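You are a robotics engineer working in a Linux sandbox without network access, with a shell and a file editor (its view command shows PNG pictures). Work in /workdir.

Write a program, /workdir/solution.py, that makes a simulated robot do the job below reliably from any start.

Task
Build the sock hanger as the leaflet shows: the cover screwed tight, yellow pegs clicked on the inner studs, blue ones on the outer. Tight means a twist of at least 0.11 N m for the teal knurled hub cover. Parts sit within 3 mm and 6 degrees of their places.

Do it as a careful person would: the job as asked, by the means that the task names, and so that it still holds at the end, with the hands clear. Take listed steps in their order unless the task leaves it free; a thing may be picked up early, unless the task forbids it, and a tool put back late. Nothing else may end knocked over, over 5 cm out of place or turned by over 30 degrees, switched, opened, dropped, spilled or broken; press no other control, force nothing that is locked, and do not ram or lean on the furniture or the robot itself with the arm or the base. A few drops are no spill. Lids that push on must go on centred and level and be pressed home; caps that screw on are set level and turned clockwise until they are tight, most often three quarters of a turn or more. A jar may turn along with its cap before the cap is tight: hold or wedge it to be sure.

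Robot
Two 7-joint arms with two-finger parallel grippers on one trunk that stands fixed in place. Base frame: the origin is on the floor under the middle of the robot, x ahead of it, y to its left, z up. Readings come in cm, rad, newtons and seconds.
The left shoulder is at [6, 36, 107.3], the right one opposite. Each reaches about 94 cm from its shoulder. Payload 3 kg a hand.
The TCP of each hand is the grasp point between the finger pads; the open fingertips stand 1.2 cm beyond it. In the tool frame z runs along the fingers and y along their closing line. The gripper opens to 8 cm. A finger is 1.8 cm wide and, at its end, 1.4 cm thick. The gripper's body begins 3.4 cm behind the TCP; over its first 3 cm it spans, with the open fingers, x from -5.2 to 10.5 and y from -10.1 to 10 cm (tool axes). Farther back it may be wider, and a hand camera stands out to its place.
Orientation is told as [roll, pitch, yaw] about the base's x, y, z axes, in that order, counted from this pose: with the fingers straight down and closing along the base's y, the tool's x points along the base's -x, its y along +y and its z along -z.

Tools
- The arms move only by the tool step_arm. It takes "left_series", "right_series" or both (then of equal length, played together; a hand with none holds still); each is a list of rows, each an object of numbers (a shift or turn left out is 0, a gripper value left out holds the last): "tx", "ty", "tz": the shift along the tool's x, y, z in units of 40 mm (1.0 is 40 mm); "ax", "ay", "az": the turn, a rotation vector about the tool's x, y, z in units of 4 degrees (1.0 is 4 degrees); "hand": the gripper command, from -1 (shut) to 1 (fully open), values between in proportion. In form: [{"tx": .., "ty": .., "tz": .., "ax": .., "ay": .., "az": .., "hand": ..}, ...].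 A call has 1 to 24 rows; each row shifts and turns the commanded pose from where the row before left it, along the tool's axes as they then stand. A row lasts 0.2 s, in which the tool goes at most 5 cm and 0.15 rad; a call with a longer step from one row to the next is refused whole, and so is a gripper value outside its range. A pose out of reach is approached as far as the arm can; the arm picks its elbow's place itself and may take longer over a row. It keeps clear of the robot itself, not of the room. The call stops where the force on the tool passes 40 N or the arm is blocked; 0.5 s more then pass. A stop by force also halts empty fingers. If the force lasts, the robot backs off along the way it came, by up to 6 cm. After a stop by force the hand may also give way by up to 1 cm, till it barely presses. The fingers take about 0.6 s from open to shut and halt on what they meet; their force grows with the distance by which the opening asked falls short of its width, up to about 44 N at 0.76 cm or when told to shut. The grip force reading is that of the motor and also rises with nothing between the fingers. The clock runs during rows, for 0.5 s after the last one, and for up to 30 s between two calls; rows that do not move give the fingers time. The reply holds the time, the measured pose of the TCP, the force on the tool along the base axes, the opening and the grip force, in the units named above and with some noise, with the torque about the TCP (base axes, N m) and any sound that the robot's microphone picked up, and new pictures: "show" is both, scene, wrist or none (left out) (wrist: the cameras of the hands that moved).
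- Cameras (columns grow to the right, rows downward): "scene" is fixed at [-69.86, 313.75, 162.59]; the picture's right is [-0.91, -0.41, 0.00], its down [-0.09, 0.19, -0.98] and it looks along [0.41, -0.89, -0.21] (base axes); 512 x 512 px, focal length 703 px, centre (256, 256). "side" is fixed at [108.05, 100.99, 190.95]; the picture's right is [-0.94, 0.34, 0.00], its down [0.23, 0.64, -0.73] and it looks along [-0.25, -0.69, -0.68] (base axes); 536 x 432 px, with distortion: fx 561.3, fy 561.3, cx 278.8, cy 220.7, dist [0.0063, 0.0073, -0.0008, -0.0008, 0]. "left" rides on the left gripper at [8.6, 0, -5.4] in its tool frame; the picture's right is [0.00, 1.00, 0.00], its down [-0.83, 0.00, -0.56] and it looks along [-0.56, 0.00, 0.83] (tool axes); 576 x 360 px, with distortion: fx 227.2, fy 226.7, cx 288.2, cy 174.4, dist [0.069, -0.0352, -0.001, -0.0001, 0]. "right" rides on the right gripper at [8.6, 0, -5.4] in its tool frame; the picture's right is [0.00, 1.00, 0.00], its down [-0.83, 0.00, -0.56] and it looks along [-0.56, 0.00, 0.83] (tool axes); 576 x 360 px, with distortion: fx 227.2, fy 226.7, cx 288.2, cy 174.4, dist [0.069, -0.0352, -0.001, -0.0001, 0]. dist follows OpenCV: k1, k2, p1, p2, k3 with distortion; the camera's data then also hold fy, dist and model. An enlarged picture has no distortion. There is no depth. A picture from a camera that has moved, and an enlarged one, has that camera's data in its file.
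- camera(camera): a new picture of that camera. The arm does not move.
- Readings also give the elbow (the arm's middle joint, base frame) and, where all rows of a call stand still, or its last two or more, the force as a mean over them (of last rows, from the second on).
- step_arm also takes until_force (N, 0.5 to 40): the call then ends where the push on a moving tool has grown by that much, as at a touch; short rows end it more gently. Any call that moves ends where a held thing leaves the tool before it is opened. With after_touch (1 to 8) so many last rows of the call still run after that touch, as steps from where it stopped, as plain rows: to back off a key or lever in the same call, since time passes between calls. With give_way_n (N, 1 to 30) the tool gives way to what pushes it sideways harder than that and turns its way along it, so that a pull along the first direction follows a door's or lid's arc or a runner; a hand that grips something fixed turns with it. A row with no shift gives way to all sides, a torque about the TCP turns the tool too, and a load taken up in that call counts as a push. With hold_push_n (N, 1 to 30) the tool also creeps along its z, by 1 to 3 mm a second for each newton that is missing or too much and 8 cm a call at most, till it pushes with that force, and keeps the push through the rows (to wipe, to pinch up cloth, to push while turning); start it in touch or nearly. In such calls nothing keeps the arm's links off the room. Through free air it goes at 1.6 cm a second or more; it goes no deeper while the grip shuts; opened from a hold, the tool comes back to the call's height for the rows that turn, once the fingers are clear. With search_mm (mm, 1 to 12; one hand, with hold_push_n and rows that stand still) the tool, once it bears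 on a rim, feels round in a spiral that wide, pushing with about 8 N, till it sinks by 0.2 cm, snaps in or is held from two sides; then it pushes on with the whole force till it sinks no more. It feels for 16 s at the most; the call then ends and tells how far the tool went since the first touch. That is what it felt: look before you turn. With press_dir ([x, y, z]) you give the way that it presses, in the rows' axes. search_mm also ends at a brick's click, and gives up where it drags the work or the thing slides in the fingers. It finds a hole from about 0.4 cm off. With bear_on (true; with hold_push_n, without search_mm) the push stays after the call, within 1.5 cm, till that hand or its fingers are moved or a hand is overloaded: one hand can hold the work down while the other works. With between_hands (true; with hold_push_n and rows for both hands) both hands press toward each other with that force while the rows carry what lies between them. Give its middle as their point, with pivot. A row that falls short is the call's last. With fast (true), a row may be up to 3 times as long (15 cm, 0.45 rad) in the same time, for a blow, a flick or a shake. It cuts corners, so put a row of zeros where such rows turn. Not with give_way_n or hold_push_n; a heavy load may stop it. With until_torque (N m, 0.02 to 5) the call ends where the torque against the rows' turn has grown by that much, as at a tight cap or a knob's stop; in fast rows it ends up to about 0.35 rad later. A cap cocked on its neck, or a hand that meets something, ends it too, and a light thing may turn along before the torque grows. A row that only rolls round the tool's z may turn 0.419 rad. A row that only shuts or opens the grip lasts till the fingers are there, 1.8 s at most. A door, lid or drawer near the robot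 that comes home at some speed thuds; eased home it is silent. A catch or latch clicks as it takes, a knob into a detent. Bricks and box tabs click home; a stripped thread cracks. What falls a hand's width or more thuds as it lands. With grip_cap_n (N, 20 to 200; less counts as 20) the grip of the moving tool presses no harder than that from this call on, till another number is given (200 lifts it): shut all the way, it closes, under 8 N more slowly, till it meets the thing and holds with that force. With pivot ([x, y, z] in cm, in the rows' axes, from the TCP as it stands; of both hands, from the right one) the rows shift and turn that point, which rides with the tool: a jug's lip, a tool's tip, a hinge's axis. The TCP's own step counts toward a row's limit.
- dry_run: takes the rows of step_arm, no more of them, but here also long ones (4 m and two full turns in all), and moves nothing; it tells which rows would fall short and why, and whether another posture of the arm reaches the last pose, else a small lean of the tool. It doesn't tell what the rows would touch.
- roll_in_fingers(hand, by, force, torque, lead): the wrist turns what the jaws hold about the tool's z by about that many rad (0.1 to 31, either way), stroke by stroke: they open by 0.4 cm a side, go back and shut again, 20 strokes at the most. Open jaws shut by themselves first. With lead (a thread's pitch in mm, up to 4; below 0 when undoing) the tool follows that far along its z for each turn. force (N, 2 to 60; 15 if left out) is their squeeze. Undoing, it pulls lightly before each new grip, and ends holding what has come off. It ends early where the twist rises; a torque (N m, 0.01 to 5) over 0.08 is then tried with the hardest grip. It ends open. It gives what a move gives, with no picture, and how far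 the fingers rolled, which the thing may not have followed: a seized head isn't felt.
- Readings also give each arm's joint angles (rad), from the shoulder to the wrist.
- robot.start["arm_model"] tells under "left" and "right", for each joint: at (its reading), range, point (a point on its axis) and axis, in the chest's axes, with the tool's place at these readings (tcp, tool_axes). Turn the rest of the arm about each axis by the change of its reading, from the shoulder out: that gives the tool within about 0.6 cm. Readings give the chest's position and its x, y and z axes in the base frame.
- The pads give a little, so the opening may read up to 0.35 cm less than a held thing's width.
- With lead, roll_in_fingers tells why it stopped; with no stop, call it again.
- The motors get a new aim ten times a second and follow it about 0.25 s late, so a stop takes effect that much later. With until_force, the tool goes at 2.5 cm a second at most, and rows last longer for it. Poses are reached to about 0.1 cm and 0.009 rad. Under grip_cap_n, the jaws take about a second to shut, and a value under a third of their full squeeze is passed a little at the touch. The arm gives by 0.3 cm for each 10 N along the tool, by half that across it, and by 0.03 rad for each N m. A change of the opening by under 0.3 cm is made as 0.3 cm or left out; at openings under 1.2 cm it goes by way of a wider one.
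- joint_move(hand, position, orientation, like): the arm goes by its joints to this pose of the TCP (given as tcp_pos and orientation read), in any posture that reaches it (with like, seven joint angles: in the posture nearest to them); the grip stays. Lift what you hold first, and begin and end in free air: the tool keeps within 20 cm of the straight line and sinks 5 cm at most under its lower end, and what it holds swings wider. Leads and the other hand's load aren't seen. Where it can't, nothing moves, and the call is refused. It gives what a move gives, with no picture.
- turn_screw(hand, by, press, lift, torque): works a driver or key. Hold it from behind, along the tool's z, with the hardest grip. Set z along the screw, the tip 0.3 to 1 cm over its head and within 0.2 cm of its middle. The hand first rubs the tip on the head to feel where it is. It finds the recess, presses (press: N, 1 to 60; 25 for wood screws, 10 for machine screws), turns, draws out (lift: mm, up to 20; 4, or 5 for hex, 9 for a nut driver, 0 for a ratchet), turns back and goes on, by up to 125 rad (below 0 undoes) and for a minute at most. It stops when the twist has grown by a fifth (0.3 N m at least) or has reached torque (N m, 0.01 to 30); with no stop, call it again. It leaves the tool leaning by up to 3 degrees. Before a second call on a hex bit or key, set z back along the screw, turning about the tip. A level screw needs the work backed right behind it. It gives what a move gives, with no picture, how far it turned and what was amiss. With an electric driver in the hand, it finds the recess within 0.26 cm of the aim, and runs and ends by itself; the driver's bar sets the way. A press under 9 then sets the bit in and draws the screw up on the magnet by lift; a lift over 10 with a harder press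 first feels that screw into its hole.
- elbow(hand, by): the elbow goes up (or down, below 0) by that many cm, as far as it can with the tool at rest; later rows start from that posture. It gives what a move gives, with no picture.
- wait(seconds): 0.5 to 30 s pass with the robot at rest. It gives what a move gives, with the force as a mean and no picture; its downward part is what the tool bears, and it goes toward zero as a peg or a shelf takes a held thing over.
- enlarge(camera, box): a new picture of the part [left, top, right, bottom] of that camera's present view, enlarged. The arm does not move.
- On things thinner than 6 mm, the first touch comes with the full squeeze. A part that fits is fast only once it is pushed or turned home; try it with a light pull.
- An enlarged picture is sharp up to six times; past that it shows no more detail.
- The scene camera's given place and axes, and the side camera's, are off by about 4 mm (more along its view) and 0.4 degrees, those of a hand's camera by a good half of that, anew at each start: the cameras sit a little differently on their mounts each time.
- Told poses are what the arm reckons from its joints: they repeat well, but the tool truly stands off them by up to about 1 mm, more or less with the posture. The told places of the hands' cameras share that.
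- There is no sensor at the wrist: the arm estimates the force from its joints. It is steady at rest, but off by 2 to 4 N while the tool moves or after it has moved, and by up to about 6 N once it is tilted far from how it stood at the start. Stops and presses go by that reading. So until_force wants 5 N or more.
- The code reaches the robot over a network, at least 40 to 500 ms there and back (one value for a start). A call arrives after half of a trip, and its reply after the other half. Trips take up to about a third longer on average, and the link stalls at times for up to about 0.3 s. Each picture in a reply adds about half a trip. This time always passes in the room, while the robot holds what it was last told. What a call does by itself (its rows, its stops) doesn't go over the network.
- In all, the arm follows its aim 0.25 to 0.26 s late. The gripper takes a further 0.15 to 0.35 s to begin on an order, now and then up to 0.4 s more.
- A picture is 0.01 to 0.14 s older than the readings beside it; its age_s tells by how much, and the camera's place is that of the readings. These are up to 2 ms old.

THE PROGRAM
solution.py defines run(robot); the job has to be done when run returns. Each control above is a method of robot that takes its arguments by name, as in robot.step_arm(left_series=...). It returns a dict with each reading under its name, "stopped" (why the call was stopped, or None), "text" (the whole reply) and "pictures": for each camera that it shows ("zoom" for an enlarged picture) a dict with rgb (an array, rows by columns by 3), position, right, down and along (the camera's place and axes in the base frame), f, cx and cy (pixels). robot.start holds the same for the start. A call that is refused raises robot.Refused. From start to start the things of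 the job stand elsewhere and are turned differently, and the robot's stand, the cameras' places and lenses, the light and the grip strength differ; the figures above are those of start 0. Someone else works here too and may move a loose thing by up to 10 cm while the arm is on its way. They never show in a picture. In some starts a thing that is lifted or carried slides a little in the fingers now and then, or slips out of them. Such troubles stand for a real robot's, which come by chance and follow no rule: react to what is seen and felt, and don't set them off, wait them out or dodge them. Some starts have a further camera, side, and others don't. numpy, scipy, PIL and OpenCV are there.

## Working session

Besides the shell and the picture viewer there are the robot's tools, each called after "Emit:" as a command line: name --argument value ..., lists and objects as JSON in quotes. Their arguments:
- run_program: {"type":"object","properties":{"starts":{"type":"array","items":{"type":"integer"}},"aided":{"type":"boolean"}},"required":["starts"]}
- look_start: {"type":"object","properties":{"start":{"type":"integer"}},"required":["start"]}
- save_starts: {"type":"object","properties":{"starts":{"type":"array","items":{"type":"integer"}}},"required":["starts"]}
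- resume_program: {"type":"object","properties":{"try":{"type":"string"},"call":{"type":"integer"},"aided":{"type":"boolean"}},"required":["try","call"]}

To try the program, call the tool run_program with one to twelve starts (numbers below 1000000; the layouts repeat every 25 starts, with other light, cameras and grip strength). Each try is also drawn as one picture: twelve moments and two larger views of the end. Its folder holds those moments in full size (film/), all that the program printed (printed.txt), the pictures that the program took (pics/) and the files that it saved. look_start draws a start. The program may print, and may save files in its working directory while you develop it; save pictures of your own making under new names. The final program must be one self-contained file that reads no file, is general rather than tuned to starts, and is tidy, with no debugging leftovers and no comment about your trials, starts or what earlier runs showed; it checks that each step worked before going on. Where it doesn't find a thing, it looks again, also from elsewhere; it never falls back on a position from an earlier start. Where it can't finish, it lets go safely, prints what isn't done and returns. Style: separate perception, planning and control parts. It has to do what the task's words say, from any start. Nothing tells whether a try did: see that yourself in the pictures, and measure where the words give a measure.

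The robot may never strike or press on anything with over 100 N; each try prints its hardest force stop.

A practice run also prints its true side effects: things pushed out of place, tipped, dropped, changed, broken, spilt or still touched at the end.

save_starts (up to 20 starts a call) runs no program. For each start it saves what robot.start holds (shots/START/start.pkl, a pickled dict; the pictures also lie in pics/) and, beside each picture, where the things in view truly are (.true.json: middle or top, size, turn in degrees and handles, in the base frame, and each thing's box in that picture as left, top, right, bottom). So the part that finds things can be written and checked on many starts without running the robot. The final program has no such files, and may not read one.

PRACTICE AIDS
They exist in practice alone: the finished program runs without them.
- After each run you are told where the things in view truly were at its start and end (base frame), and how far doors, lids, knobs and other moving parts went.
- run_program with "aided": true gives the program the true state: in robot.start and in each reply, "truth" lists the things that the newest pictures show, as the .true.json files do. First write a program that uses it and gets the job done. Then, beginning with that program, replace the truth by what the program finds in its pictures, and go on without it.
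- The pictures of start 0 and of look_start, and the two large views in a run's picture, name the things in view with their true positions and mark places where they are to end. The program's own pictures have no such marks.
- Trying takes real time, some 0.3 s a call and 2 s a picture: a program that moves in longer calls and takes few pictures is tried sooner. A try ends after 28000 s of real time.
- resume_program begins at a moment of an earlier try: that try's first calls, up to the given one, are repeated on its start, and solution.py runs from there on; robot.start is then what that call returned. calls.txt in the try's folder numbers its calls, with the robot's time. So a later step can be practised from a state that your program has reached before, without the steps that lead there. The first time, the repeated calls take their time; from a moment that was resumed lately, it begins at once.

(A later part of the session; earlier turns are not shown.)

```bash
cd /workdir; wc -l src/*; cat src/00_head.py src/10_geometry.py src/20_shapes_core.py src/25_parts.py
```

```text
    16 src/00_head.py
    82 src/10_geometry.py
   131 src/20_shapes_core.py
   144 src/25_parts.py
    93 src/30_view.py
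   127 src/35_fit.py
   329 src/40_survey.py
   138 src/42_bench.py
   426 src/45_plan.py
   182 src/50_control.py
   274 src/55_handling.py
   307 src/60_job.py
  2249 total
"""Builds the sock hanger: six arms into the hub, the cover screwed tight, then the pegs.

Units are cm, rad and newtons. Poses are 4 x 4 matrices in the robot's base frame.
"""

import collections
import copy
import functools
import itertools
import math

import cv2
import numpy as np
from scipy.spatial import ConvexHull
from scipy.spatial.transform import Rotation

# ============================================================================
# Geometry
# ============================================================================

UP = np.array([0.0, 0.0, 1.0])


def rotation(vector):
    return cv2.Rodrigues(np.asarray(vector, float))[0]


def rotvec(matrix):
    return Rotation.from_matrix(matrix).as_rotvec()


def frame(position=(0, 0, 0), axes=None):
    """A 4 x 4 pose."""
    pose = np.eye(4)
    pose[:3, 3] = position
    if axes is not None:
        pose[:3, :3] = axes
    return pose


def flat_frame(x, y, z, yaw):
    return frame((x, y, z), rotation((0, 0, yaw)))


def roll_frame(angle):
    return frame(axes=rotation((angle, 0, 0)))


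def twist_frame(twist):
    return frame(twist[:3], rotation(twist[3:]))


def inverse(pose):
    return frame(-pose[:3, :3].T @ pose[:3, 3], pose[:3, :3].T)


def apply(pose, points):
    return np.asarray(points, float) @ pose[:3, :3].T + pose[:3, 3]


def shifted(pose, x=0.0, y=0.0, z=0.0):
    """The pose moved along the base axes."""
    return frame((x, y, z)) @ pose


def yaw_of(pose):
    return math.atan2(pose[1, 0], pose[0, 0])


def wrap(angle, period=2 * math.pi):
    return (angle + period / 2) % period - period / 2


def heading(angle):
    return np.array([math.cos(angle), math.sin(angle)])


def grid(*axes):
    """All combinations of the values, as rows."""
    return np.array(list(itertools.product(*axes)), float)


def gap(a, b):
    """Distance (cm) and angle (rad) between two poses."""
    change = inverse(a) @ b
    return np.linalg.norm(change[:3, 3]), np.linalg.norm(rotvec(change[:3, :3]))


def hull_of(points):
    """The convex outline of points seen from above."""
    return cv2.convexHull(np.ascontiguousarray(np.asarray(points)[:, :2], np.float32))[:, 0]


def depth_in(outline, point):
    """How far a point lies inside a convex outline (negative outside)."""
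    return cv2.pointPolygonTest(outline, (float(point[0]), float(point[1])), True)


# ============================================================================
# Models of the parts and of the gripper
# ============================================================================


class Shape:
    """A rigid part as a union of convex pieces, with the edges that a camera can trace.

    `solids` are traced and hide what lies behind them, `marks` (flat outlines such as the
    mouth of a hole) are only traced, `screens` only hide, `bulk` only takes up room.
    """

    def __init__(self, solids=(), marks=(), screens=(), bulk=()):
        self.pieces = list(solids) + list(screens) + list(bulk)
        self.hulls, corners, ends, normals, owners = [], [], [], [], []
        count = 0
        for points in solids:
            hull = ConvexHull(points)
            for face, beside in enumerate(hull.neighbors):
                for k, other in enumerate(beside):
                    pair = hull.equations[[face, other], :3]
                    if other > face and pair[0] @ pair[1] < 0.9999:
                        ends.append(np.delete(hull.simplices[face], k) + count)
                        normals.append(pair)
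                        owners.append(len(self.hulls))
            self.hulls.append(np.unique(hull.equations.round(6), axis=0))
            corners.append(points)
            count += len(points)
        for points in marks:
            for k in range(len(points)):
                ends.append(np.array([k, (k + 1) % len(points)]) + count)
                normals.append([UP, UP])
                owners.append(-1)
            corners.append(points)
            count += len(points)
        for points in screens:
            self.hulls.append(np.unique(ConvexHull(points).equations.round(6), axis=0))
            corners.append(points)
        self.corners = np.vstack(corners)
        self.ends, self.normals, self.owners = np.array(ends), np.array(normals), np.array(owners)
        if ends:
            self.sharp = ((self.normals[:, 0] * self.normals[:, 1]).sum(1) < 0.8) | (self.owners < 0)

    def skins(self):
        """Points all over each piece."""
        return [cloud([piece]) for piece in self.pieces]

    def cloud(self):
        return np.vstack(self.skins)

    def hides(self, points, eye, margin=-0.004):
        """Which points (own frame) are hidden from the eye by this shape."""
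        hidden = np.zeros(len(points), bool)
        for planes in self.hulls:
            start = points @ planes[:, :3].T + planes[:, 3] - margin
            slope = (planes[:, :3] @ eye + planes[:, 3] - margin) - start
            with np.errstate(divide="ignore", invalid="ignore"):
                cross = -start / slope
            enter = np.where(slope < 0, cross, 0.0).max(1)
            leave = np.where(slope >= 0, cross, 1.0).min(1)
            hidden |= np.maximum(enter, 0.0) < np.minimum(leave, 1.0)
        return hidden

    def trace(self, view, pose, blockers=(), spacing=5.0, everywhere=False):
        """Points on the visible edges: (edge index, fraction along it, own-frame point, tangent)."""
        eye = apply(inverse(pose), view.position)
        a, b = self.corners[self.ends[:, 0]], self.corners[self.ends[:, 1]]
        facing = (self.normals * (eye - a)[:, None]).sum(2) > 0
        edges = np.flatnonzero((facing[:, 0] != facing[:, 1]) | (self.sharp & facing.all(1)))
        length = np.linalg.norm(view.project(apply(pose, a[edges])) - view.project(apply(pose, b[edges])), axis=1)
        total = np.cumsum(np.minimum(length, 2000.0))
        at = np.arange(spacing / 2, total[-1], spacing)
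        which = np.searchsorted(total, at)
        part = ((total[which] - at) / np.minimum(length[which], 2000.0))[:, None]
        edges = edges[which]
        points = a[edges] + part * (b[edges] - a[edges])
        world = apply(pose, points)
        keep = view.covers(world) | everywhere
        edges, part, points, world = edges[keep], part[keep], points[keep], world[keep]
        keep = ~self.hides(points, eye)
        for k, planes in enumerate(self.hulls):
            buried = (points @ planes[:, :3].T + planes[:, 3]).max(1) < 0.005
            keep &= ~buried | (self.owners[edges] == k) | (self.owners[edges] < 0)
        for shape, place in list(blockers) + view.blockers:
            back = inverse(place)
            keep &= ~shape.hides(apply(back, world), apply(back, view.position), margin=0.06)
        tangents = b[edges] - a[edges]
        tangents /= np.linalg.norm(tangents, axis=1, keepdims=True)
        return edges[keep], part[keep], points[keep], tangents[keep]


def box(x0, x1, y0, y1, z0, z1):
    return grid((x0, x1), (y0, y1), (z0, z1))


def ring(radius, z, centre=(0, 0), sides=20):
    a = np.arange(sides) * 2 * math.pi / sides
    radius *= 2 / (1 + math.cos(math.pi / sides))
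    return np.stack([centre[0] + radius * np.cos(a), centre[1] + radius * np.sin(a), np.full(sides, z)], 1)


def lathe(profile, centre=(0, 0), sides=20):
    """A convex body of revolution from (radius, height) pairs."""
    return np.vstack([ring(r, z, centre, sides) for r, z in profile])


def slab(outline, half):
    """An (x, z) outline drawn out to both sides in y."""
    return np.array([(x, y, z) for x, z in outline for y in (-half, half)], float)


def rod(a, b, radius):
    """A level round bar between two points."""
    along = b - a
    bar = lathe([(radius, 0), (radius, np.linalg.norm(along))], sides=12)[:, [2, 0, 1]]
    return apply(flat_frame(*a, math.atan2(along[1], along[0])), bar)


def cloud(pieces, spacing=0.6):
    """Points all over convex pieces."""
    points = []
    for piece in pieces:
        axes = [np.linspace(a, b, 2 + int((b - a) / spacing)) for a, b in zip(piece.min(0), piece.max(0))]
        nodes, planes = grid(*axes), ConvexHull(piece).equations
        depth = (nodes @ planes[:, :3].T + planes[:, 3]).max(1)
        points += [piece, nodes[(depth < 1e-6) & (depth > -0.9 * spacing)]]
    return np.vstack(points)


# Dimensions of the parts. Each part's origin is at its underside: the hub's and the cover's on
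# their axis (the hub's x along the spoke that lies 30 degrees clockwise of the hook), an arm's
# under its hole with x along it, a peg's in its socket with x across its wide side.
SPOKES = 6
HUB_RADIUS, PIN_CIRCLE, PIN_TOP, POST_TOP = 4.97, 3.1, 1.27, 2.8
HOOK_LINE = apply(flat_frame(0, 0, 0.415, math.pi / 6), [(4.9, 0, 0), (8.29, 0, 0)] + [
    (11.2 + 2.38 * math.cos(a), 2.38 * math.sin(a), 0) for a in np.linspace(-2.26, 1.47, 8)])
ARM_ROOT, ARM_MIDDLE, ARM_END, ARM_SIDE, STUD_TOP = -0.9, 5.9, 12.7, 1.4, 2.3
STUDS = {"yellow": 5.7, "blue": 11.5}
COVER_RADIUS, COVER_TOP, THREAD_START, THREAD_TURNS = 4.19, 2.1, 2.0, 3
PEG_TOP = 6.4
BOARD_HALF, BOARD_TOP = (9.97, 7.97), 0.8
BOARD_PINS = [np.array([x, y, BOARD_TOP]) for x in (-7.5, -2.5, 2.5, 7.5) for y in (-5.5, 0.0, 5.5)]
STAR_RADIUS = PIN_CIRCLE + ARM_END


def spoke_frame(index):
    """The place of an arm in the hub's frame."""
    return flat_frame(0, 0, 0, index * 2 * math.pi / SPOKES) @ frame((PIN_CIRCLE, 0, 0))


def seat_frame(kind, spoke, skew=0.0):
    """The place of a part in the hub's frame; `skew` is how far its arm is turned in its channel."""
    if kind == "cover":
        return frame((0, 0, ARM_SIDE))
    return spoke_frame(spoke) @ flat_frame(0, 0, 0, skew) @ frame((STUDS[kind], 0, ARM_SIDE) if kind in STUDS else (0, 0, 0))


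def disc_pieces():
    wedge = [(x, y, z) for x, y in ((1.72, 0), (4.585, 1.745), (4.945, 0), (4.585, -1.745)) for z in (0.1, 0.89)]
    return [lathe([(HUB_RADIUS, 0), (HUB_RADIUS, 0.34)], sides=32)] + [
        apply(flat_frame(0, 0, 0, (k + 0.5) * math.pi / 3), wedge) for k in range(SPOKES)]


def post_pieces():
    pin = lathe([(0.36, 0.1), (0.36, 1.19), (0.28, PIN_TOP)], sides=16)
    post = lathe([(0.4, 0.5), (0.4, POST_TOP - 0.11), (0.3, POST_TOP - 0.02)], sides=16)
    return [lathe([(1.19, 0.1), (1.19, 1.26)], sides=24), post] + [apply(spoke_frame(k), pin) for k in range(SPOKES)]


def hook_pieces():
    return [rod(a, b, 0.36) for a, b in zip(HOOK_LINE, HOOK_LINE[1:])]


def arm_pieces():
    pieces = [box(ARM_ROOT, 2.11, -0.7, 0.7, 0.4, ARM_SIDE), box(2.11, ARM_END - 0.03, -0.68, 0.68, 0.08, 1.35)]
    return pieces + [lathe([(0.3, 1.0), (0.3, 2.21), (0.22, 2.29)], (x, 0), 16) for x in STUDS.values()]


def cover_pieces():
    return [lathe([(COVER_RADIUS, 0), (COVER_RADIUS, 0.27)], sides=40),
            lathe([(1.59, 0.1), (1.59, COVER_TOP - 0.17), (1.45, COVER_TOP - 0.04)], sides=32)]


def peg_pieces():
    jaw = [[(0.74, 1.44), (1.045, 1.44), (0.72, 3.53), (0.257, 3.53)],
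           [(0.257, 3.53), (0.72, 3.53), (0.785, 4.9), (0.76, 5.0), (0.305, 5.0), (0.02, 4.55)],
           [(0.305, 5.0), (0.76, 5.0), (0.39, PEG_TOP - 0.02), (0.02, 6.08), (0.02, 5.43)]]
    spring = lathe([(0.41, -0.645), (0.41, 0.645)])[:, [0, 2, 1]] + (0, 0, 3.61)
    pieces = [lathe([(0.65, 0), (0.65, 1.21), (0.24, 1.4)], sides=24), lathe([(0.24, 1.39), (0.24, 3.3)], sides=12), spring]
    return pieces + [slab(outline, 0.59) * (side, 1, 1) for outline in jaw for side in (1, -1)]


HUB = Shape(disc_pieces() + post_pieces(), bulk=hook_pieces())
HUB_OUTLINE = Shape(disc_pieces() + hook_pieces())
ARM = Shape(arm_pieces(), marks=[ring(0.4, ARM_SIDE)])
COVER = Shape(cover_pieces())
PEG = Shape(peg_pieces())
BOARD = Shape([box(-BOARD_HALF[0], BOARD_HALF[0], -BOARD_HALF[1], BOARD_HALF[1], 0, BOARD_TOP)],
              bulk=[lathe([(0.25, 0), (0.25, 0.8)], sides=8) + pin for pin in BOARD_PINS])
SHAPES = {"hub": HUB, "arm": ARM, "cover": COVER, "yellow": PEG, "blue": PEG, "board": BOARD}
COLOURS = {"hub": "teal", "arm": "pale", "cover": "teal", "yellow": "yellow", "blue": "blue", "board": "wood"}

# The spine of a long part: a frame at its middle with x along it and z up when it lies flat, and its half length.
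ARM_SPINE = frame((ARM_MIDDLE, 0, 0.73))
PEG_SPINE = frame((0, 0, PEG_TOP / 2), np.array([[0, 1, 0], [0, 0, 1], [1, 0, 0]]))
SPINES = {"arm": (ARM_SPINE, ARM_END - ARM_MIDDLE), "yellow": (PEG_SPINE, PEG_TOP / 2), "blue": (PEG_SPINE, PEG_TOP / 2)}


class Thing:
    """A part at a place."""

    def __init__(self, kind, pose):
        self.kind, self.shape, self.pose = kind, SHAPES[kind], pose

    @property
    def corners(self):
        return apply(self.pose, self.shape.corners)

    @property
    def outline(self):
        return hull_of(apply(self.pose, np.vstack(self.shape.pieces)))

    @property
    def middle(self):
        return apply(self.pose, (self.shape.corners.min(0) + self.shape.corners.max(0)) / 2)

    @property
    def upright(self):
        return self.pose[2, 2] > 0.997

    @property
    def squared(self):
        """The pose that it takes between level jaws, which roll a lying arm or peg onto its nearest face."""
        if self.upright or self.kind not in SPINES or self.kind in STUDS and abs(self.pose[2, 2]) > 0.7:
            return self.pose
        own = SPINES[self.kind][0]
        spine = self.pose @ own
        return spine @ roll_frame(-wrap(math.atan2(spine[2, 1], spine[2, 2]), math.pi / 2)) @ inverse(own)

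    def distance_to(self, point):
        return -depth_in(self.outline, point)


def placed(things):
    return [(thing.shape, thing.pose) for thing in things]


def footprint(things):
    return np.vstack([apply(thing.pose, thing.shape.cloud) for thing in things])


# The gripper, in its tool frame.
FINGERTIP, FINGER_HALF, FINGER_THICKNESS = 1.2, 0.9, 1.4
CAMERA_HOUSING = box(2.3, 10.5, -2.2, 2.2, -9, -4.1)
WRIST = lathe([(5.2, -22), (5.2, -10)])


def gripper_pieces(opening):
    pieces = [box(-2.3, 2.3, -10.2, 10.2, -10, -3.4), box(-5.2, -2.3, -1.8, 1.8, -8, -3.6)]
    for side in (1, -1):
        inner = opening / 2
        pad = box(-FINGER_HALF, FINGER_HALF, inner, inner + FINGER_THICKNESS, -0.6, FINGERTIP)
        stem = np.vstack([box(-0.95, 0.95, inner + 0.6, inner + 1.45, -0.7, -0.6),
                          box(-1.1, 1.1, inner + 1.0, inner + 2.65, -3.4, -2.2)])
        pieces += [pad * (1, side, 1), stem * (1, side, 1)]
    return pieces


@functools.lru_cache(maxsize=None)
def gripper_cloud(opening):
    return np.vstack([cloud(gripper_pieces(opening) + [CAMERA_HOUSING], 0.7), cloud([WRIST], 1.0)])
```

```bash
cd /workdir; cat src/30_view.py src/35_fit.py
```

```text
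# ============================================================================
# Perception
# ============================================================================

GAMMA = 2.0


def even_tones(light):
    """Light on a scale on which edges in shadow count as much as bright ones."""
    return 22 * np.sqrt(255 * light ** (1 / GAMMA) + 8.0)


class View:
    """One picture with its camera; `mount` corrects the told place and axes of the camera."""

    def __init__(self, picture, mount=np.zeros(6), blockers=()):
        self.rgb = np.ascontiguousarray(picture["rgb"])
        self.told = frame(picture["position"], np.array([picture[k] for k in ("right", "down", "along")]).T)
        self.focal = np.array([picture["f"], picture.get("fy", picture["f"])], float)
        self.centre = np.array([picture["cx"], picture["cy"]], float) - 0.5
        self.dist = np.array(picture["dist"], float) if "dist" in picture else None
        self.size = np.array(self.rgb.shape[1::-1])
        self.blockers = list(blockers)
        self.light = cv2.GaussianBlur((self.rgb.astype(np.float32) / 255) ** GAMMA, (0, 0), 0.8)
        self.remount(mount)

    def remount(self, mount):
        self.pose = self.told @ twist_frame(mount)
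        self.position = self.pose[:3, 3]

    def tints(self):
        """The same picture in pure colours, free of shading and shadows."""
        view, tones = copy.copy(self), self.light ** (1 / GAMMA) + 0.02
        view.light = (1.5 * tones / tones.sum(2, keepdims=True)) ** GAMMA
        return view

    def local(self, points):
        return (points - self.position) @ self.pose[:3, :3]

    def project(self, points):
        local = self.local(np.asarray(points, float))
        depth = np.maximum(local[..., 2], 0.5)
        x, y = local[..., 0] / depth, local[..., 1] / depth
        if self.dist is not None:
            k1, k2, p1, p2, k3 = self.dist
            r2 = np.minimum(x * x + y * y, 2.4)
            gain = 1 + r2 * (k1 + r2 * (k2 + r2 * k3))
            x, y = (x * gain + 2 * p1 * x * y + p2 * (r2 + 2 * x * x),
                    y * gain + p1 * (r2 + 2 * y * y) + 2 * p2 * x * y)
        return np.stack([x, y], -1) * self.focal + self.centre

    def covers(self, points, border=4):
        pixels = self.project(points)
        return (self.local(points)[..., 2] > 1) & ((pixels > border) & (pixels < self.size - 1 - border)).all(-1)

    def scale(self, point):
        """Pixels per cm at that point."""
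        return self.focal[0] / max(self.local(np.asarray(point, float))[2], 1.0)

    def sample(self, pixels, image=None):
        """Colours at an (n, m, 2) array of pixels."""
        pixels = pixels.astype(np.float32)
        return cv2.remap(self.light if image is None else image, pixels[..., 0], pixels[..., 1],
                         cv2.INTER_LINEAR, borderMode=cv2.BORDER_REPLICATE)


def edge_normals(view, pose, points, tangents):
    """Pixels of own-frame points, and the unit vectors across and along their edges."""
    pixels = view.project(apply(pose, points))
    along = view.project(apply(pose, points + 0.01 * tangents)) - pixels
    along /= np.linalg.norm(along, axis=1, keepdims=True) + 1e-9
    return pixels, along[:, ::-1] * (1, -1), along


def find_edges(view, pixels, across, along, reach):
    """For each pixel the offset to the best image edge within reach, and that edge's strength."""
    span = int(math.ceil(reach * 1.5)) + 4
    steps = np.arange(-span, span + 1)
    line = pixels[:, None] + steps[None, :, None] * across[:, None]
    light = sum(view.sample(line + k * along[:, None]) for k in (-2.5, -1.25, 0, 1.25, 2.5)) / 5
    rows = np.arange(len(pixels))
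    strength, slope = (np.linalg.norm(p[:, 2:] - p[:, :-2], axis=2) / 2 for p in (even_tones(light), light))
    middle = strength[:, 2:-2]
    peak = (middle >= strength[:, 1:-3]) & (middle >= strength[:, 3:-1])
    merit = np.where(peak, middle, 0) * np.exp(-(steps[3:-3] / reach) ** 2)
    best = merit.argmax(1) + 2
    found = np.where(merit.max(1) > 0, strength[rows, best], 0.0)
    best += slope[rows[:, None], best[:, None] + (-1, 0, 1)].argmax(1) - 1
    left, middle, right = (slope[rows, best + k] for k in (-1, 0, 1))
    fine = np.clip(0.5 * (left - right) / np.minimum(left - 2 * middle + right, -1e-7), -0.5, 0.5)
    return steps[best + 1] + fine, found


class Fit:
    """A fitted pose; `support` is the share of the part's visible edges that the picture confirms."""

    def __init__(self, pose, support, count):
        self.pose, self.support, self.count = pose, support, count


ON_TABLE = (2.0, 2.0, 0.03, 0.0, 0.0, 0.3)
ROUND = (2.0, 2.0, 0.03, 0.0, 0.0, 0.0)
STAGES = (0.3, 0.2, 0.12, 0.07, 0.04, 0.03)


def match_edges(shape, pose, view, reach, blockers=()):
    """Own-frame edge points with their pixels, normals, offsets to the image edges and weights."""
    points, tangents = shape.trace(view, pose, blockers, spacing=4.0)[2:]
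    if len(points) == 0:
        return None
    pixels, across, along = edge_normals(view, pose, points, tangents)
    reach = max(reach * view.scale(apply(pose, points.mean(0))), 1.6)
    offset, strength = find_edges(view, pixels, across, along, reach)
    return points, pixels, across, offset, np.clip((strength - 1.5) / 6, 0, 1), reach


def robust_step(slopes, offsets, weights, widths, drift, sigma):
    """The parameter step that best explains the offsets, under a Gaussian prior."""
    step = np.zeros(len(sigma))
    for _ in range(5):
        weight = weights / (1 + ((offsets - slopes @ step) / widths) ** 2) ** 2 / (20 + 10 * widths ** 2)
        step = np.linalg.solve(slopes.T @ (slopes * weight[:, None]) + np.diag(sigma ** -2.0),
                               slopes.T @ (weight * offsets) - drift / sigma ** 2)
    return step


def fit_pose(shape, start, views, sigma=ON_TABLE, stages=STAGES, blockers=(), basis=np.eye(4)):
    """Refines a pose on image edges; sigma is the freedom along and about the axes of a basis in the part's frame."""
    sigma = np.array(sigma, float)
    free = np.flatnonzero(sigma)
    twist = np.zeros(6)

    def moved(change):
        return start @ basis @ twist_frame(change) @ inverse(basis)

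    for reach in stages:
        rows = []
        for view in views:
            found = match_edges(shape, moved(twist), view, reach, blockers)
            if found:
                points, pixels, across, offset, weight, width = found
                slopes = [((view.project(apply(moved(twist + 1e-4 * np.eye(6)[k]), points)) - pixels) * across).sum(1)
                          for k in free]
                rows.append((np.array(slopes).T / 1e-4, offset, weight, np.full(len(offset), 0.5 * width)))
        if not rows:
            return Fit(start, 0.0, 0)
        twist[free] += robust_step(*map(np.concatenate, zip(*rows)), twist[free], sigma[free])
    return rate_pose(shape, moved(twist), views, blockers)


def rate_pose(shape, pose, views, blockers=()):
    hits = []
    for view in views:
        found = match_edges(shape, pose, view, 0.12, blockers)
        if found:
            hits.append(found[4] * (np.abs(found[3]) < max(0.4 * found[5], 1.0)))
    hits = np.concatenate(hits) if hits else np.zeros(0)
    return Fit(pose, float(hits.mean()) if len(hits) else 0.0, len(hits))


def edge_scores(shape, start, view, changes, step, blockers):
    """How well the picture's edges bear out the part at each of some small changes of its pose."""
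    points, tangents = shape.trace(view, start, blockers, spacing=6.0)[2:]
    if len(points) < 10:
        return np.zeros(len(changes))
    pick = np.linspace(0, len(points) - 1, min(len(points), 300)).astype(int)
    points, tangents = points[pick], tangents[pick]
    across = edge_normals(view, start, points, tangents)[1].astype(np.float32)
    blur = max(0.5 * step * view.scale(apply(start, points.mean(0))), 0.7)
    image = cv2.GaussianBlur(even_tones(view.light), (0, 0), blur)
    slope_u, slope_v = (cv2.Sobel(image, cv2.CV_32F, a, b) * (blur / 8) for a, b in ((1, 0), (0, 1)))
    scores = []
    for poses in np.array_split(start @ changes, 1 + len(changes) // 500):
        pixels = view.project(points @ poses[:, :3, :3].transpose(0, 2, 1) + poses[:, None, :3, 3])
        du, dv = view.sample(pixels, slope_u), view.sample(pixels, slope_v)
        square = np.linalg.norm(du * across[:, :1] + dv * across[:, 1:], axis=2)
        skew = np.linalg.norm(du * across[:, 1:] - dv * across[:, :1], axis=2)
        scores.append((np.maximum(square - skew, 0) / (square + 10)).mean(1))
    return np.concatenate(scores)


def search_pose(shape, start, views, spans, step, blockers=(), basis=np.eye(4), lever=5.0):
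    """The best pose on a grid round the start; spans are half widths along and about the axes of the basis."""
    twists = grid(*(np.linspace(-span, span, 2 * math.ceil(span * (1 if k < 3 else lever) / step) + 1)
                    for k, span in enumerate(spans)))
    changes = basis @ np.array([twist_frame(twist) for twist in twists]) @ inverse(basis)
    scores = sum(edge_scores(shape, start, view, changes, step, blockers) for view in views)
    return start @ changes[(scores - 1e-6 * np.abs(twists).sum(1)).argmax()]


def fit_mount(shape, poses, views, mount):
    """The camera's error on its mount, and the part's pose, from several views of one resting part."""
    count = len(views)
    sigma = np.array([0.3] * 3 + [0.004] * 3 + [3.0, 3.0, 3.0, 0.5] + [0.03] * (3 * count))
    start = poses[0]
    state = np.concatenate([mount, np.zeros(4 + 3 * count)])

    def arrange(values, k):
        views[k].remount(values[:6])
        return shifted(start @ flat_frame(*values[6:10]), *values[10 + 3 * k:13 + 3 * k])

    for stage, reach in enumerate((0.06, 0.08, 0.06, 0.04, 0.03, 0.03)):
        rows = []
        for k, view in enumerate(views):
            pose = arrange(state, k)
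            points, pixels, across, offset, weight, width = match_edges(shape, pose if stage else poses[k], view, reach)
            target = pixels + offset[:, None] * across
            pixels = view.project(apply(pose, points))
            slopes = []
            for nudge in 1e-4 * np.eye(len(state)):
                nudged = apply(arrange(state + nudge, k), points)
                slopes.append(((view.project(nudged) - pixels) * across).sum(1) / 1e-4)
            rows.append((np.array(slopes).T, ((target - pixels) * across).sum(1), weight,
                         np.full(len(offset), 0.5 * width if stage else 15.0)))
        state += robust_step(*map(np.concatenate, zip(*rows)), state, sigma)
    for view in views:
        view.remount(state[:6])
    return state[:6], start @ flat_frame(*state[6:10])
```

```bash
cd /workdir; cat src/40_survey.py src/42_bench.py
```

```text
HUES = {"wood": (12, 34, 0.5), "yellow": (36, 62, 0.5), "teal": (168, 203, 0.25), "blue": (208, 245, 0.4)}

# Maps of the table top: rows run along x, columns along y.
MAP_CORNER, MAP_CELL, MAP_SIZE = np.array([42.0, -62.0]), 0.2, (320, 620)
MAP_POINTS = MAP_CORNER + MAP_CELL * np.indices(MAP_SIZE).transpose(1, 2, 0)


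def map_value(layer, points):
    cells = np.clip(((points[..., :2] - MAP_CORNER) / MAP_CELL).round().astype(int), 0, np.array(MAP_SIZE) - 1)
    return layer[cells[..., 0], cells[..., 1]]


def map_paint(layer, outline, value):
    cv2.fillConvexPoly(layer, ((outline - MAP_CORNER) / MAP_CELL).round().astype(np.int32)[:, ::-1], value)


def map_level(z, stride=1):
    points = MAP_POINTS[::stride, ::stride]
    return np.dstack([points, np.full(points.shape[:2], z)])


def map_peak(layer):
    return MAP_POINTS[np.unravel_index(layer.argmax(), layer.shape)]


def map_disc(diameter):
    return cv2.getStructuringElement(cv2.MORPH_ELLIPSE, (int(diameter / MAP_CELL) | 1,) * 2)


def map_blobs(mask):
    """The points of each connected patch, the largest first."""
    count, labels = cv2.connectedComponents(mask.astype(np.uint8))
    return sorted((MAP_POINTS[labels == k] for k in range(1, count)), key=len, reverse=True)


def silhouette(view, things, margin):
    """The pixels that (shape, pose) pairs cover, widened by `margin` pixels."""
    mask = np.zeros(view.rgb.shape[:2], np.uint8)
    for shape, pose in things:
        for piece in shape.pieces:
            points = apply(pose, piece)
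            points = points[view.local(points)[:, 2] > 0.5]
            if len(points) > 2:
                cv2.fillConvexPoly(mask, cv2.convexHull(view.project(points).round().astype(np.int32)), 1)
    return cv2.dilate(mask, np.ones((2 * margin + 1,) * 2, np.uint8)) > 0


def colour_layers(view):
    """Pictures of where each of the parts' colours shows, balanced on the grey of the table."""
    rgb = 255 * view.light ** (1 / GAMMA)
    pale = np.ptp(rgb, axis=2) < 0.3 * rgb.max(2)
    grey = np.median(rgb[pale & (rgb.max(2) > 35)], axis=0) if pale.mean() > 0.1 else np.full(3, 90.0)
    hue, saturation, value = cv2.split(cv2.cvtColor((rgb / grey).astype(np.float32), cv2.COLOR_RGB2HSV))
    layers = {name: (hue > low) & (hue < high) & (saturation > least) & (value > 0.15)
              for name, (low, high, least) in HUES.items()}
    layers["grey"] = (saturation < 0.13) & (value > 0.4)
    layers["white"] = np.log(np.clip((rgb / grey).min(2), 0.6, 4.0))
    layers["open"] = ~silhouette(view, view.blockers, 6)
    return {name: layer.astype(np.float32) for name, layer in layers.items()}


def pale_layer(layers, scale):
    """Where something as narrow as an arm is lighter than its surroundings; `scale` is in pixels per cm."""
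    kernel = np.ones((int(3.4 * scale) | 1,) * 2, np.uint8)
    return (cv2.morphologyEx(layers["white"], cv2.MORPH_TOPHAT, kernel) > 0.25).astype(np.float32)


class Evidence:
    """What pictures say for and against a part of one kind at any point, the known things set apart."""

    def __init__(self, views, layers, kind, known, spot):
        self.views, self.depths = views, []
        alike = [thing for thing in known if COLOURS[thing.kind] == COLOURS[kind]]
        others = [thing for thing in known if thing not in alike and thing.kind != "board"]
        for view, layer in zip(views, layers):
            shown = layer[COLOURS[kind]] > 0.5
            margin = math.ceil(0.3 * view.focal[0] / np.linalg.norm(view.position - spot))
            inside, outside = (cv2.distanceTransform(mask.astype(np.uint8), cv2.DIST_L2, 5) for mask in (shown, ~shown))
            moot = silhouette(view, placed(alike), margin) | (silhouette(view, placed(others), 1) & ~shown)
            self.depths.append((inside - outside) * (layer["open"] * ~moot))

    def at(self, points):
        """Summed over the pictures: how deep (cm) each of an (n, m) array of points lies within the part's colour."""
        total = 0.0
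        for view, depth in zip(self.views, self.depths):
            cm = view.sample(view.project(points), depth) * view.local(points)[..., 2] / view.focal[0]
            total = total + np.clip(cm, -0.5, 0.45) * view.covers(points)
        return total


class Survey:
    """Pictures from above, merged into maps of the table top."""

    def __init__(self, views, table=None):
        self.views = views
        self.layers = [colour_layers(view) for view in views]
        self.table = self.measure_table() if table is None else table
        for view, layers in zip(views, self.layers):
            layers["pale"] = pale_layer(layers, view.focal[0] / (view.position[2] - self.table))
        self.top = self.find_top()
        self.backdrop = self.find_backdrop()
        inside = np.zeros(MAP_SIZE, np.uint8)
        map_paint(inside, self.top + (-6, 0), 1)
        self.field = (inside > 0) & (self.backdrop == 0)

    def stack(self, name, z, stride=1):
        """One layer of every picture laid on the level z, and where each picture shows that level."""
        points = map_level(z, stride)
        values, seen = [], []
        for view, layers in zip(self.views, self.layers):
            pixels = view.project(points)
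            values.append(view.sample(pixels, layers[name]))
            seen.append(view.sample(pixels, layers["open"]) * view.covers(points))
        return np.array(values), np.array(seen, np.float32)

    def merged(self, name, height):
        """The layer at a height over the table; pictures from straight above count most."""
        values, seen = self.stack(name, self.table + height)
        for weight, view in zip(seen, self.views):
            slant = ((MAP_POINTS - view.position[:2]) ** 2).sum(2) / (view.position[2] - self.table) ** 2
            weight /= (1 + slant) ** 4
        return (values * seen).sum(0) / (seen.sum(0) + 1e-6)

    def share(self, name, bodies):
        """For each row of points the share that shows the colour, over all pictures that hold it."""
        shown, seen = 0.0, 1e-6
        for view, layers in zip(self.views, self.layers):
            pixels = view.project(bodies)
            weight = view.sample(pixels, layers["open"]) * view.covers(bodies)
            shown, seen = shown + (view.sample(pixels, layers[name]) * weight).sum(1), seen + weight.sum(1)
        return shown / seen

    def nearest_views(self, point, count=2):
        views = [view for view in self.views if view.covers(point, 30)]
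        return sorted(views, key=lambda view: np.linalg.norm(view.position - point))[:count]

    def measure_table(self):
        """The level at which the teal parts of all pictures fall on each other."""
        def agreement(z):
            values, seen = self.stack("teal", z + 0.7, stride=2)
            shared = (values * seen).sum(0)
            return (shared ** 2 - ((values * seen) ** 2).sum(0)).sum() / ((shared * (seen.sum(0) - 1)).sum() + 1)

        coarse = max(np.arange(62.0, 88.0), key=agreement)
        return max(coarse + np.arange(-0.8, 0.9, 0.2), key=agreement)

    def find_top(self):
        """The outline of the table top: its near edge, and as far as its grey goes to both sides."""
        grey = self.merged("grey", 0)
        ys = np.arange(-45.0, 45.0, 0.5)

        def contrast(edge):
            line = np.stack([edge[0] + edge[1] * ys, ys], 1)
            return sum(np.sign(d) * map_value(grey, line + (d, 0)).mean() for d in (-2.0, -1.0, -0.3, 0.3, 1.0, 2.0))

        x, slope = max(itertools.product(np.arange(45.0, 66.0, 0.2), np.arange(-0.12, 0.121, 0.01)), key=contrast)
        rows = (MAP_POINTS[:, 0, 0] > x + 3) & (MAP_POINTS[:, 0, 0] < x + 25)
        ys = MAP_POINTS[0, grey[rows].mean(0) > 0.6, 1]
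        far = MAP_POINTS[-1, 0, 0]
        return hull_of([(x + slope * y + ahead, y) for y in (ys.min(), ys.max()) for ahead in (0, far - x)])

    def find_backdrop(self):
        """Heights of what stands along the far side, the leaflet above all, taken as a steep ramp."""
        other = (self.merged("white", 0) > 0.4) | (self.merged("yellow", 0) > 0.5)
        other = cv2.morphologyEx(other.astype(np.uint8), cv2.MORPH_OPEN, map_disc(2.6))
        mask = np.zeros(MAP_SIZE, np.uint8)
        for points in map_blobs(other):
            if points[:, 0].max() > MAP_POINTS[-1, 0, 0] - 3:
                map_paint(mask, hull_of(np.vstack([points, points + (20, 0)])), 1)
        return np.minimum(1.5 * MAP_CELL * cv2.distanceTransform(mask, cv2.DIST_L2, 5), 30)

    def teal(self):
        return (self.merged("teal", 0.6) * self.field).astype(np.float32)

    def hub(self):
        """The pose of the teal disc that has a hook, or None."""
        teal = cv2.GaussianBlur(self.teal(), (0, 0), 1.0)
        discs = cv2.filter2D(teal, -1, map_disc(2 * HUB_RADIUS) / map_disc(2 * HUB_RADIUS).sum(dtype=np.float32))
        inner = discs > 0.8 * cv2.dilate(discs, map_disc(8.0))
        centres = MAP_POINTS[::2, ::2][(inner & (discs > 0.45))[::2, ::2]]
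        line = np.vstack([np.linspace(a, b, 2 + int(math.dist(a, b)))[1:] for a, b in zip(HOOK_LINE, HOOK_LINE[1:])])
        side = np.cross(np.gradient(line, axis=0), UP)
        side *= 1.1 / np.linalg.norm(side, axis=1, keepdims=True)
        best = (0.25, None)
        for yaw in np.radians(np.arange(0, 360, 2.0)) if len(centres) else ():
            on, left, right = (map_value(teal, centres[:, None] + apply(flat_frame(0, 0, 0, yaw), points)[:, :2])
                               for points in (line, line + side, line - side))
            score = (on - np.maximum(left, right)).mean(1) * map_value(discs, centres)
            if score.max() > best[0]:
                best = (score.max(), flat_frame(*centres[score.argmax()], self.table, yaw))
        return best[1]

    def cover(self, hub):
        """The pose that the loose cover has if it lies flat; it is taken to lie on the hub if no other teal shows."""
        teal = self.teal()
        disc = map_disc(2 * COVER_RADIUS) / map_disc(2 * COVER_RADIUS).sum(dtype=np.float32)
        beside = teal * (np.linalg.norm(MAP_POINTS - hub[:2, 3], axis=2) > HUB_RADIUS + 0.5)
        whole, extra = (cv2.filter2D(layer, -1, disc) for layer in (teal, beside))
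        centre = map_peak(whole + 0.5 * extra - (extra < 0.08) * (1 + 0.02 * np.linalg.norm(MAP_POINTS - hub[:2, 3], axis=2))
                          - (whole < 0.6) * 2)
        pose = flat_frame(*centre, self.table, 0)
        return fit_pose(COVER, pose, self.nearest_views(pose[:3, 3]), ROUND).pose

    def bars(self, count, spared=()):
        """Up to `count` white bars of an arm's size, as arm poses; `spared` outlines are left out."""
        white = self.merged("white", 1.2)
        ridge = np.clip(cv2.morphologyEx(white, cv2.MORPH_TOPHAT, map_disc(3.4)) / 0.45, 0, 1).astype(np.float32)
        ridge *= self.field
        for outline in spared:
            map_paint(ridge, outline, 0)
        offsets = (np.indices((75, 75)).transpose(1, 2, 0) - 37) * MAP_CELL
        angles = np.radians(np.arange(0, 180, 3.0))
        scores = []
        for angle in angles:
            along, across = np.abs(offsets @ heading(angle)), np.abs(offsets @ heading(angle + math.pi / 2))
            core, flank = (along < 6.9) & (across < 0.6), (along < 6.9) & (across > 1.1) & (across < 1.7)
            scores.append(cv2.filter2D(ridge, -1, (core / core.sum() - 0.7 * flank / flank.sum()).astype(np.float32)))
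        scores, bars = np.array(scores), []
        while scores.max() > 0.45 and len(bars) < count:
            k, *cell = np.unravel_index(scores.argmax(), scores.shape)
            middle, angle = MAP_POINTS[tuple(cell)], angles[k]
            offset = MAP_POINTS - middle
            taken = (np.abs(offset @ heading(angle)) < 9) & (np.abs(offset @ heading(angle + math.pi / 2)) < 1.2)
            for j in np.flatnonzero(np.abs(wrap(angles - angle, math.pi)) < 0.35):
                scores[j][taken] = 0
            if depth_in(self.top, middle) > -1:
                bars.append(self.arm_on_bar(white, middle, angle))
        return bars

    def arm_on_bar(self, white, middle, angle):
        """The arm's pose, its hole being the darker of the bar's two ends."""
        poses = [flat_frame(*middle, self.table, angle + turn) @ frame((-ARM_MIDDLE, 0, 0)) for turn in (0, math.pi)]
        pose = fit_pose(ARM, poses[0], self.nearest_views(np.append(middle, self.table)), basis=frame((ARM_MIDDLE, 0, 0))).pose
        poses = [pose, pose @ flat_frame(2 * ARM_MIDDLE, 0, 0, math.pi)]
        hole = [(x, y, 0) for x in (-0.2, 0, 0.2) for y in (-0.15, 0.15)]
        return min(poses, key=lambda pose: map_value(white, apply(pose, hole)).mean())

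    def board(self):
        """The pose of the wooden board that the pegs stand on, or None."""
        values, seen = self.stack("wood", self.table + BOARD_TOP)
        wood = cv2.morphologyEx(((values * seen).max(0) > 0.6).astype(np.uint8), cv2.MORPH_OPEN, map_disc(0.8))
        for points in map_blobs(cv2.morphologyEx(wood * self.field, cv2.MORPH_CLOSE, map_disc(2.4))):
            centre, size, angle = cv2.minAreaRect(points.astype(np.float32))
            if min(size) > 1.5 * BOARD_HALF[1] and max(size) < 2.6 * BOARD_HALF[0]:
                pose = flat_frame(*centre, self.table, math.radians(angle + 90 * (size[0] < size[1])))
                views = self.nearest_views(pose[:3, 3])
                pose = fit_pose(BOARD, pose, [view.tints() for view in views], stages=(0.6,) + STAGES).pose
                return fit_pose(BOARD, pose, views, stages=STAGES[1:]).pose
        return None

    def showing(self, thing):
        """The share of an arm, a peg or the cover that shows its colour at or close to its place."""
        if thing.kind == "arm":
            body = grid(np.arange(0.8, ARM_END, 1.0), (-0.2, 0.2), [0.9])
        elif thing.kind == "cover":
            body = ring(COVER_RADIUS - 0.5, 0.2)
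        else:
            body = grid((-0.45, 0.45), (-0.3, 0.3), (2.4, 3.0, 4.2, 5.0, 5.8))
        shifts = grid(np.arange(-0.6, 0.7, 0.2), np.arange(-0.6, 0.7, 0.2), [0.0])
        return self.share(COLOURS[thing.kind], shifts[:, None] + apply(thing.pose, body)).max()

    def standing_peg(self, pose):
        """The peg that stands near this pose, or None."""
        peg = max((Thing(colour, pose) for colour in STUDS), key=self.showing)
        return peg if self.showing(peg) > 0.68 else None

    def patches(self, colour, count, known):
        """Up to `count` places on the table where a peg's colour shows that the known things do not account for."""
        evidence = Evidence(self.views, self.layers, colour, known, np.append(self.views[0].position[:2], self.table))
        score = np.max([evidence.at(map_level(self.table + z, 2)) for z in (0.7, 1.4, 2.2, 3.0, 4.4)], axis=0)
        score = cv2.GaussianBlur(np.maximum(score, 0) * self.field[::2, ::2], (0, 0), 1.0)
        points, poses = MAP_POINTS[::2, ::2], []
        while score.max() > 0.15 and len(poses) < count:
            near = np.linalg.norm(points - points[np.unravel_index(score.argmax(), score.shape)], axis=2) < PEG_TOP - 1
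            poses.append(flat_frame(*np.average(points[near], axis=0, weights=score[near]), self.table, 0))
            score[near] = 0
        return poses


class Scan:
    """Close pictures from several sides of a part that may lie anyhow."""

    def __init__(self, views, hunch, known, table):
        self.views, self.hunch, self.known, self.table = views, hunch, known, table
        self.blockers = placed(thing for thing in known if thing.kind != "board"
                               and np.linalg.norm(thing.middle - hunch.middle) < 18)

    def spine(self):
        """The line of the part's length that lies deepest within its colour in all pictures, as a frame."""
        spot = np.append(self.hunch.middle[:2], self.table)
        layers = [colour_layers(view) for view in self.views]
        for view, layer in zip(self.views, layers):
            layer["pale"] = pale_layer(layer, view.scale(spot))
        evidence = Evidence(self.views, layers, self.hunch.kind, self.known, spot)
        line = np.linspace(-1, 1, 11)[:, None] * (SPINES[self.hunch.kind][1] - 0.5, 0, 0)
        pitches = (0, 0.1, 0.2, 0.3) if self.hunch.kind == "arm" else (0, 0.15, 0.3, 0.5, 0.8, 1.2, math.pi / 2)
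        centres = spot + grid(np.arange(-3.6, 3.7, 0.3), np.arange(-3.6, 3.7, 0.3), np.arange(0.6, 5.0, 0.3))
        centres = centres[np.argsort(-evidence.at(centres[:, None] + line[3:8] * 0.2).mean(1))[:250]]
        best = (-np.inf, None)
        for yaw, pitch in itertools.product(np.radians(np.arange(0, 360, 4)), pitches):
            axes = rotation((0, 0, yaw)) @ rotation((0, pitch, 0))
            points = centres[:, None] + line @ axes.T
            score = evidence.at(points).mean(1) - np.maximum(self.table + 0.35 - points[:, -1, 2], 0)
            if score.max() > best[0]:
                best = (score.max(), frame(centres[score.argmax()], axes))
        return best[1]

    def fit_long_part(self):
        """Tries both ways round and every roll about the spine."""
        shape, own, spine = self.hunch.shape, SPINES[self.hunch.kind][0], self.spine()
        rolls = np.radians(np.arange(-90, 91 if self.hunch.kind == "arm" else 90, 30))
        sigma = (0.6, 0.4, 0.4, 0.3, 0.1, 0.1)
        for turn, roll in itertools.product((0, math.pi), rolls):
            pose = spine @ flat_frame(0, 0, 0, turn) @ roll_frame(roll) @ inverse(own)
            pose = search_pose(shape, pose, self.views, (1.0, 0.6, 0.6, 0, 0, 0), 0.2, self.blockers, own)
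            pose = fit_pose(shape, pose, self.views, sigma, (0.35, 0.25, 0.15), self.blockers, own).pose
            pose = search_pose(shape, pose, self.views, (1.5, 0.15, 0.15, 0.15, 0, 0), 0.15, self.blockers, own, lever=1)
            yield fit_pose(shape, pose, self.views, sigma, STAGES[1:], self.blockers, own)

    def fit_cover(self):
        """Tries the heights at which it can lie."""
        for height in (0.0, 0.5, 1.0, 1.5, 2.0):
            pose = flat_frame(*self.hunch.pose[:2, 3], self.table + height, 0)
            pose = search_pose(COVER, pose, self.views, (2.4, 2.4, 0, 0, 0, 0), 0.3, self.blockers)
            yield fit_pose(COVER, pose, self.views, (1, 1, 1, 0.2, 0.2, 0), (0.6, 0.45) + STAGES, self.blockers)

    def fit(self):
        """The fit that the pictures confirm best."""
        return max(self.fit_cover() if self.hunch.kind == "cover" else self.fit_long_part(), key=lambda fit: fit.support)
class Bench:
    """What is known to be on the table, and which places of the hanger are filled.

    `loose` parts have known poses; `hunches` have been glimpsed, but how they lie is yet to be found out;
    `doubts` are places where a close look did not bear out what had been seen from above.
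    """

    def __init__(self):
        self.table = self.top = self.backdrop = self.hub = self.board = self.site = None
        self.loose, self.hunches, self.doubts = [], [], []
        self.filled = set()
        self.skews = [0.0] * SPOKES

    def seat(self, kind, spoke=0):
        return self.hub.pose @ seat_frame(kind, spoke, self.skews[spoke])

    def vacant(self, kind):
        return [k for k in range(1 if kind == "cover" else SPOKES) if (kind, k) not in self.filled]

    def supply(self, kind):
        return [thing for thing in self.loose if thing.kind == kind]

    def missing(self, kind):
        return len(self.vacant(kind)) - len(self.supply(kind))

    def astray(self, thing):
        """Whether an arm or a peg lies so that it cannot be fitted straight away."""
        return thing.kind != "cover" and not thing.upright or thing.kind == "arm" and thing.pose[2, 3] > self.table + 0.25

    def strays(self):
        return sorted(filter(self.astray, self.loose), key=lambda thing: -thing.middle[2])

    def crowd(self):
        """The loose things that the hanger would meet if it turned."""
        return [thing for thing in self.loose if thing.distance_to(self.hub.middle) < STAR_RADIUS + 1]

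    def askew(self, limit):
        return [spoke for spoke, skew in enumerate(self.skews) if abs(skew) > limit]

    def fitted(self):
        return [Thing(kind, self.seat(kind, spoke)) for kind, spoke in sorted(self.filled)]

    def hanger(self):
        return [self.hub] + self.fitted()

    def others(self, without=None):
        """Everything but the hanger."""
        return [thing for thing in self.loose + self.hunches + [self.board] if thing not in (None, without)]

    def things(self, without=None):
        """Everything, less one loose thing or, given the hub, less the hanger."""
        return self.others(without) + ([] if without is self.hub else self.hanger())

    def blockers(self, target):
        """The things that may hide a part of the target."""
        return placed(thing for thing in self.hanger() + self.loose if 0.6 < np.linalg.norm(thing.middle - target.middle) < 16)

    def forget(self, thing):
        if thing in self.loose:
            self.loose.remove(thing)

    def admit(self, thing):
        """Takes in a part that has been examined: as fitted if it sits in a vacant place, else as loose."""
        height = (thing.pose[2, 3] if thing.upright else thing.corners[:, 2].min()) - self.table
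        if thing.upright:
            thing.pose = flat_frame(*thing.pose[:3, 3], yaw_of(thing.pose))
        if height < 0.2:
            thing.pose = shifted(thing.pose, z=-height)
        for spoke in self.vacant(thing.kind) if thing.upright else ():
            off = inverse(self.seat(thing.kind, spoke)) @ thing.pose
            if (math.hypot(*off[:2, 3]) < 0.6 and abs(off[2, 3]) < (0.85 if thing.kind == "cover" else 0.3)
                    and (thing.kind != "arm" or abs(yaw_of(off)) < 0.1)):
                return self.filled.add((thing.kind, spoke))
        self.loose.append(thing)

    def read(self, survey, untouched):
        """Takes over what a survey shows, and tells whether that is all; `untouched` parts are taken to lie flat."""
        pose = survey.hub()
        if pose is None:
            return False
        kept = [thing for thing in self.loose if not untouched and survey.showing(thing) > 0.68]
        self.top, self.backdrop, self.loose, self.hunches = survey.top, survey.backdrop, [], []
        self.read_hub(survey, pose)
        self.read_board(survey)
        self.loose += [thing for thing in kept if all(thing.kind != peg.kind or math.dist(thing.middle, peg.middle) > 2 for peg in self.loose)]
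        self.filled -= {(kind, spoke) for kind, spoke in self.filled if (kind != "arm" or self.vacant("cover"))
                        and survey.showing(Thing(kind, self.seat(kind, spoke))) < 0.3}
        spared = [thing.outline for thing in self.things() if thing.kind == "arm"]
        flat = [Thing("arm", pose) for pose in survey.bars(self.missing("arm"), spared)]
        if self.missing("cover"):
            flat.append(Thing("cover", survey.cover(self.hub.pose)))
        (self.loose if untouched else self.hunches).extend(flat)
        for colour in filter(self.missing, STUDS):
            self.hunches += [Thing(colour, pose) for pose in survey.patches(colour, self.missing(colour) + 1, self.things())]
        return all(sum(thing.kind == kind for thing in self.hunches) >= self.missing(kind) for kind in ("arm", *STUDS))

    def read_hub(self, survey, pose):
        self.hub = Thing("hub", pose)
        views = survey.nearest_views(self.hub.middle, 4)
        if self.table is None:
            self.site = pose = fit_pose(HUB, pose, views, (1, 1, 1, 0, 0, 0.02), (0.6, 0.45) + STAGES).pose
            self.table = survey.table = pose[2, 3]
        self.hub.pose = fit_pose(HUB_OUTLINE, pose, [view.tints() for view in views], (1, 1, 0, 0, 0, 0.1),
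                                 (0.45,) + STAGES, placed(self.fitted())).pose

    def read_board(self, survey):
        pose = survey.board()
        self.board = None if pose is None else Thing("board", pose)
        if self.board:
            pegs = filter(None, (survey.standing_peg(pose @ frame(pin)) for pin in BOARD_PINS))
            self.loose += [peg for peg in pegs if all(math.dist(peg.middle, place) > 2 for place in self.doubts)]

    def read_cover(self, view):
        """The cover on its post, from a close picture; the hub is put under it. None if it is not there."""
        pegs = placed(thing for thing in self.fitted() if thing.kind in STUDS)
        start = shifted(frame(self.hub.pose[:3, 3]), z=(ARM_SIDE + THREAD_START) / 2)
        start = search_pose(COVER, start, [view], (0.9, 0.9, 0.3, 0, 0, 0), 0.15, pegs)
        fit = fit_pose(COVER, start, [view], (0.3, 0.3, 0.4, 0.005, 0.005, 0), blockers=pegs)
        if fit.support < 0.5:
            return None
        self.hub.pose = flat_frame(*fit.pose[:2, 3], self.hub.pose[2, 3], yaw_of(self.hub.pose))
        return Thing("cover", frame(fit.pose[:3, 3]))

    def read_hanger(self, view):
        """Finds the hub's turn by its hook, and the skews of its arms, in a picture of the whole; tells whether all show."""
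        hub, tints = self.hub, [view.tints()]
        hub.pose = search_pose(HUB_OUTLINE, hub.pose, tints, (0, 0, 0, 0, 0, math.pi), 0.2, placed(self.fitted()), lever=11)
        fit = fit_pose(HUB_OUTLINE, hub.pose, tints, (0.1, 0.1, 0, 0, 0, 0.1), blockers=placed(self.fitted()))
        hub.pose, supports = fit.pose, [fit.support]
        for spoke in range(SPOKES):
            arm = Thing("arm", hub.pose @ spoke_frame(spoke))
            start = search_pose(ARM, arm.pose, [view], (0, 0, 0, 0, 0, 0.08), 0.2, self.blockers(arm), lever=ARM_END)
            fit = fit_pose(ARM, start, [view], (0.04, 0.04, 0, 0, 0, 0.05), blockers=self.blockers(arm))
            self.skews[spoke] = wrap(yaw_of(fit.pose) - yaw_of(arm.pose))
            supports.append(fit.support)
        return min(supports) > 0.4
```

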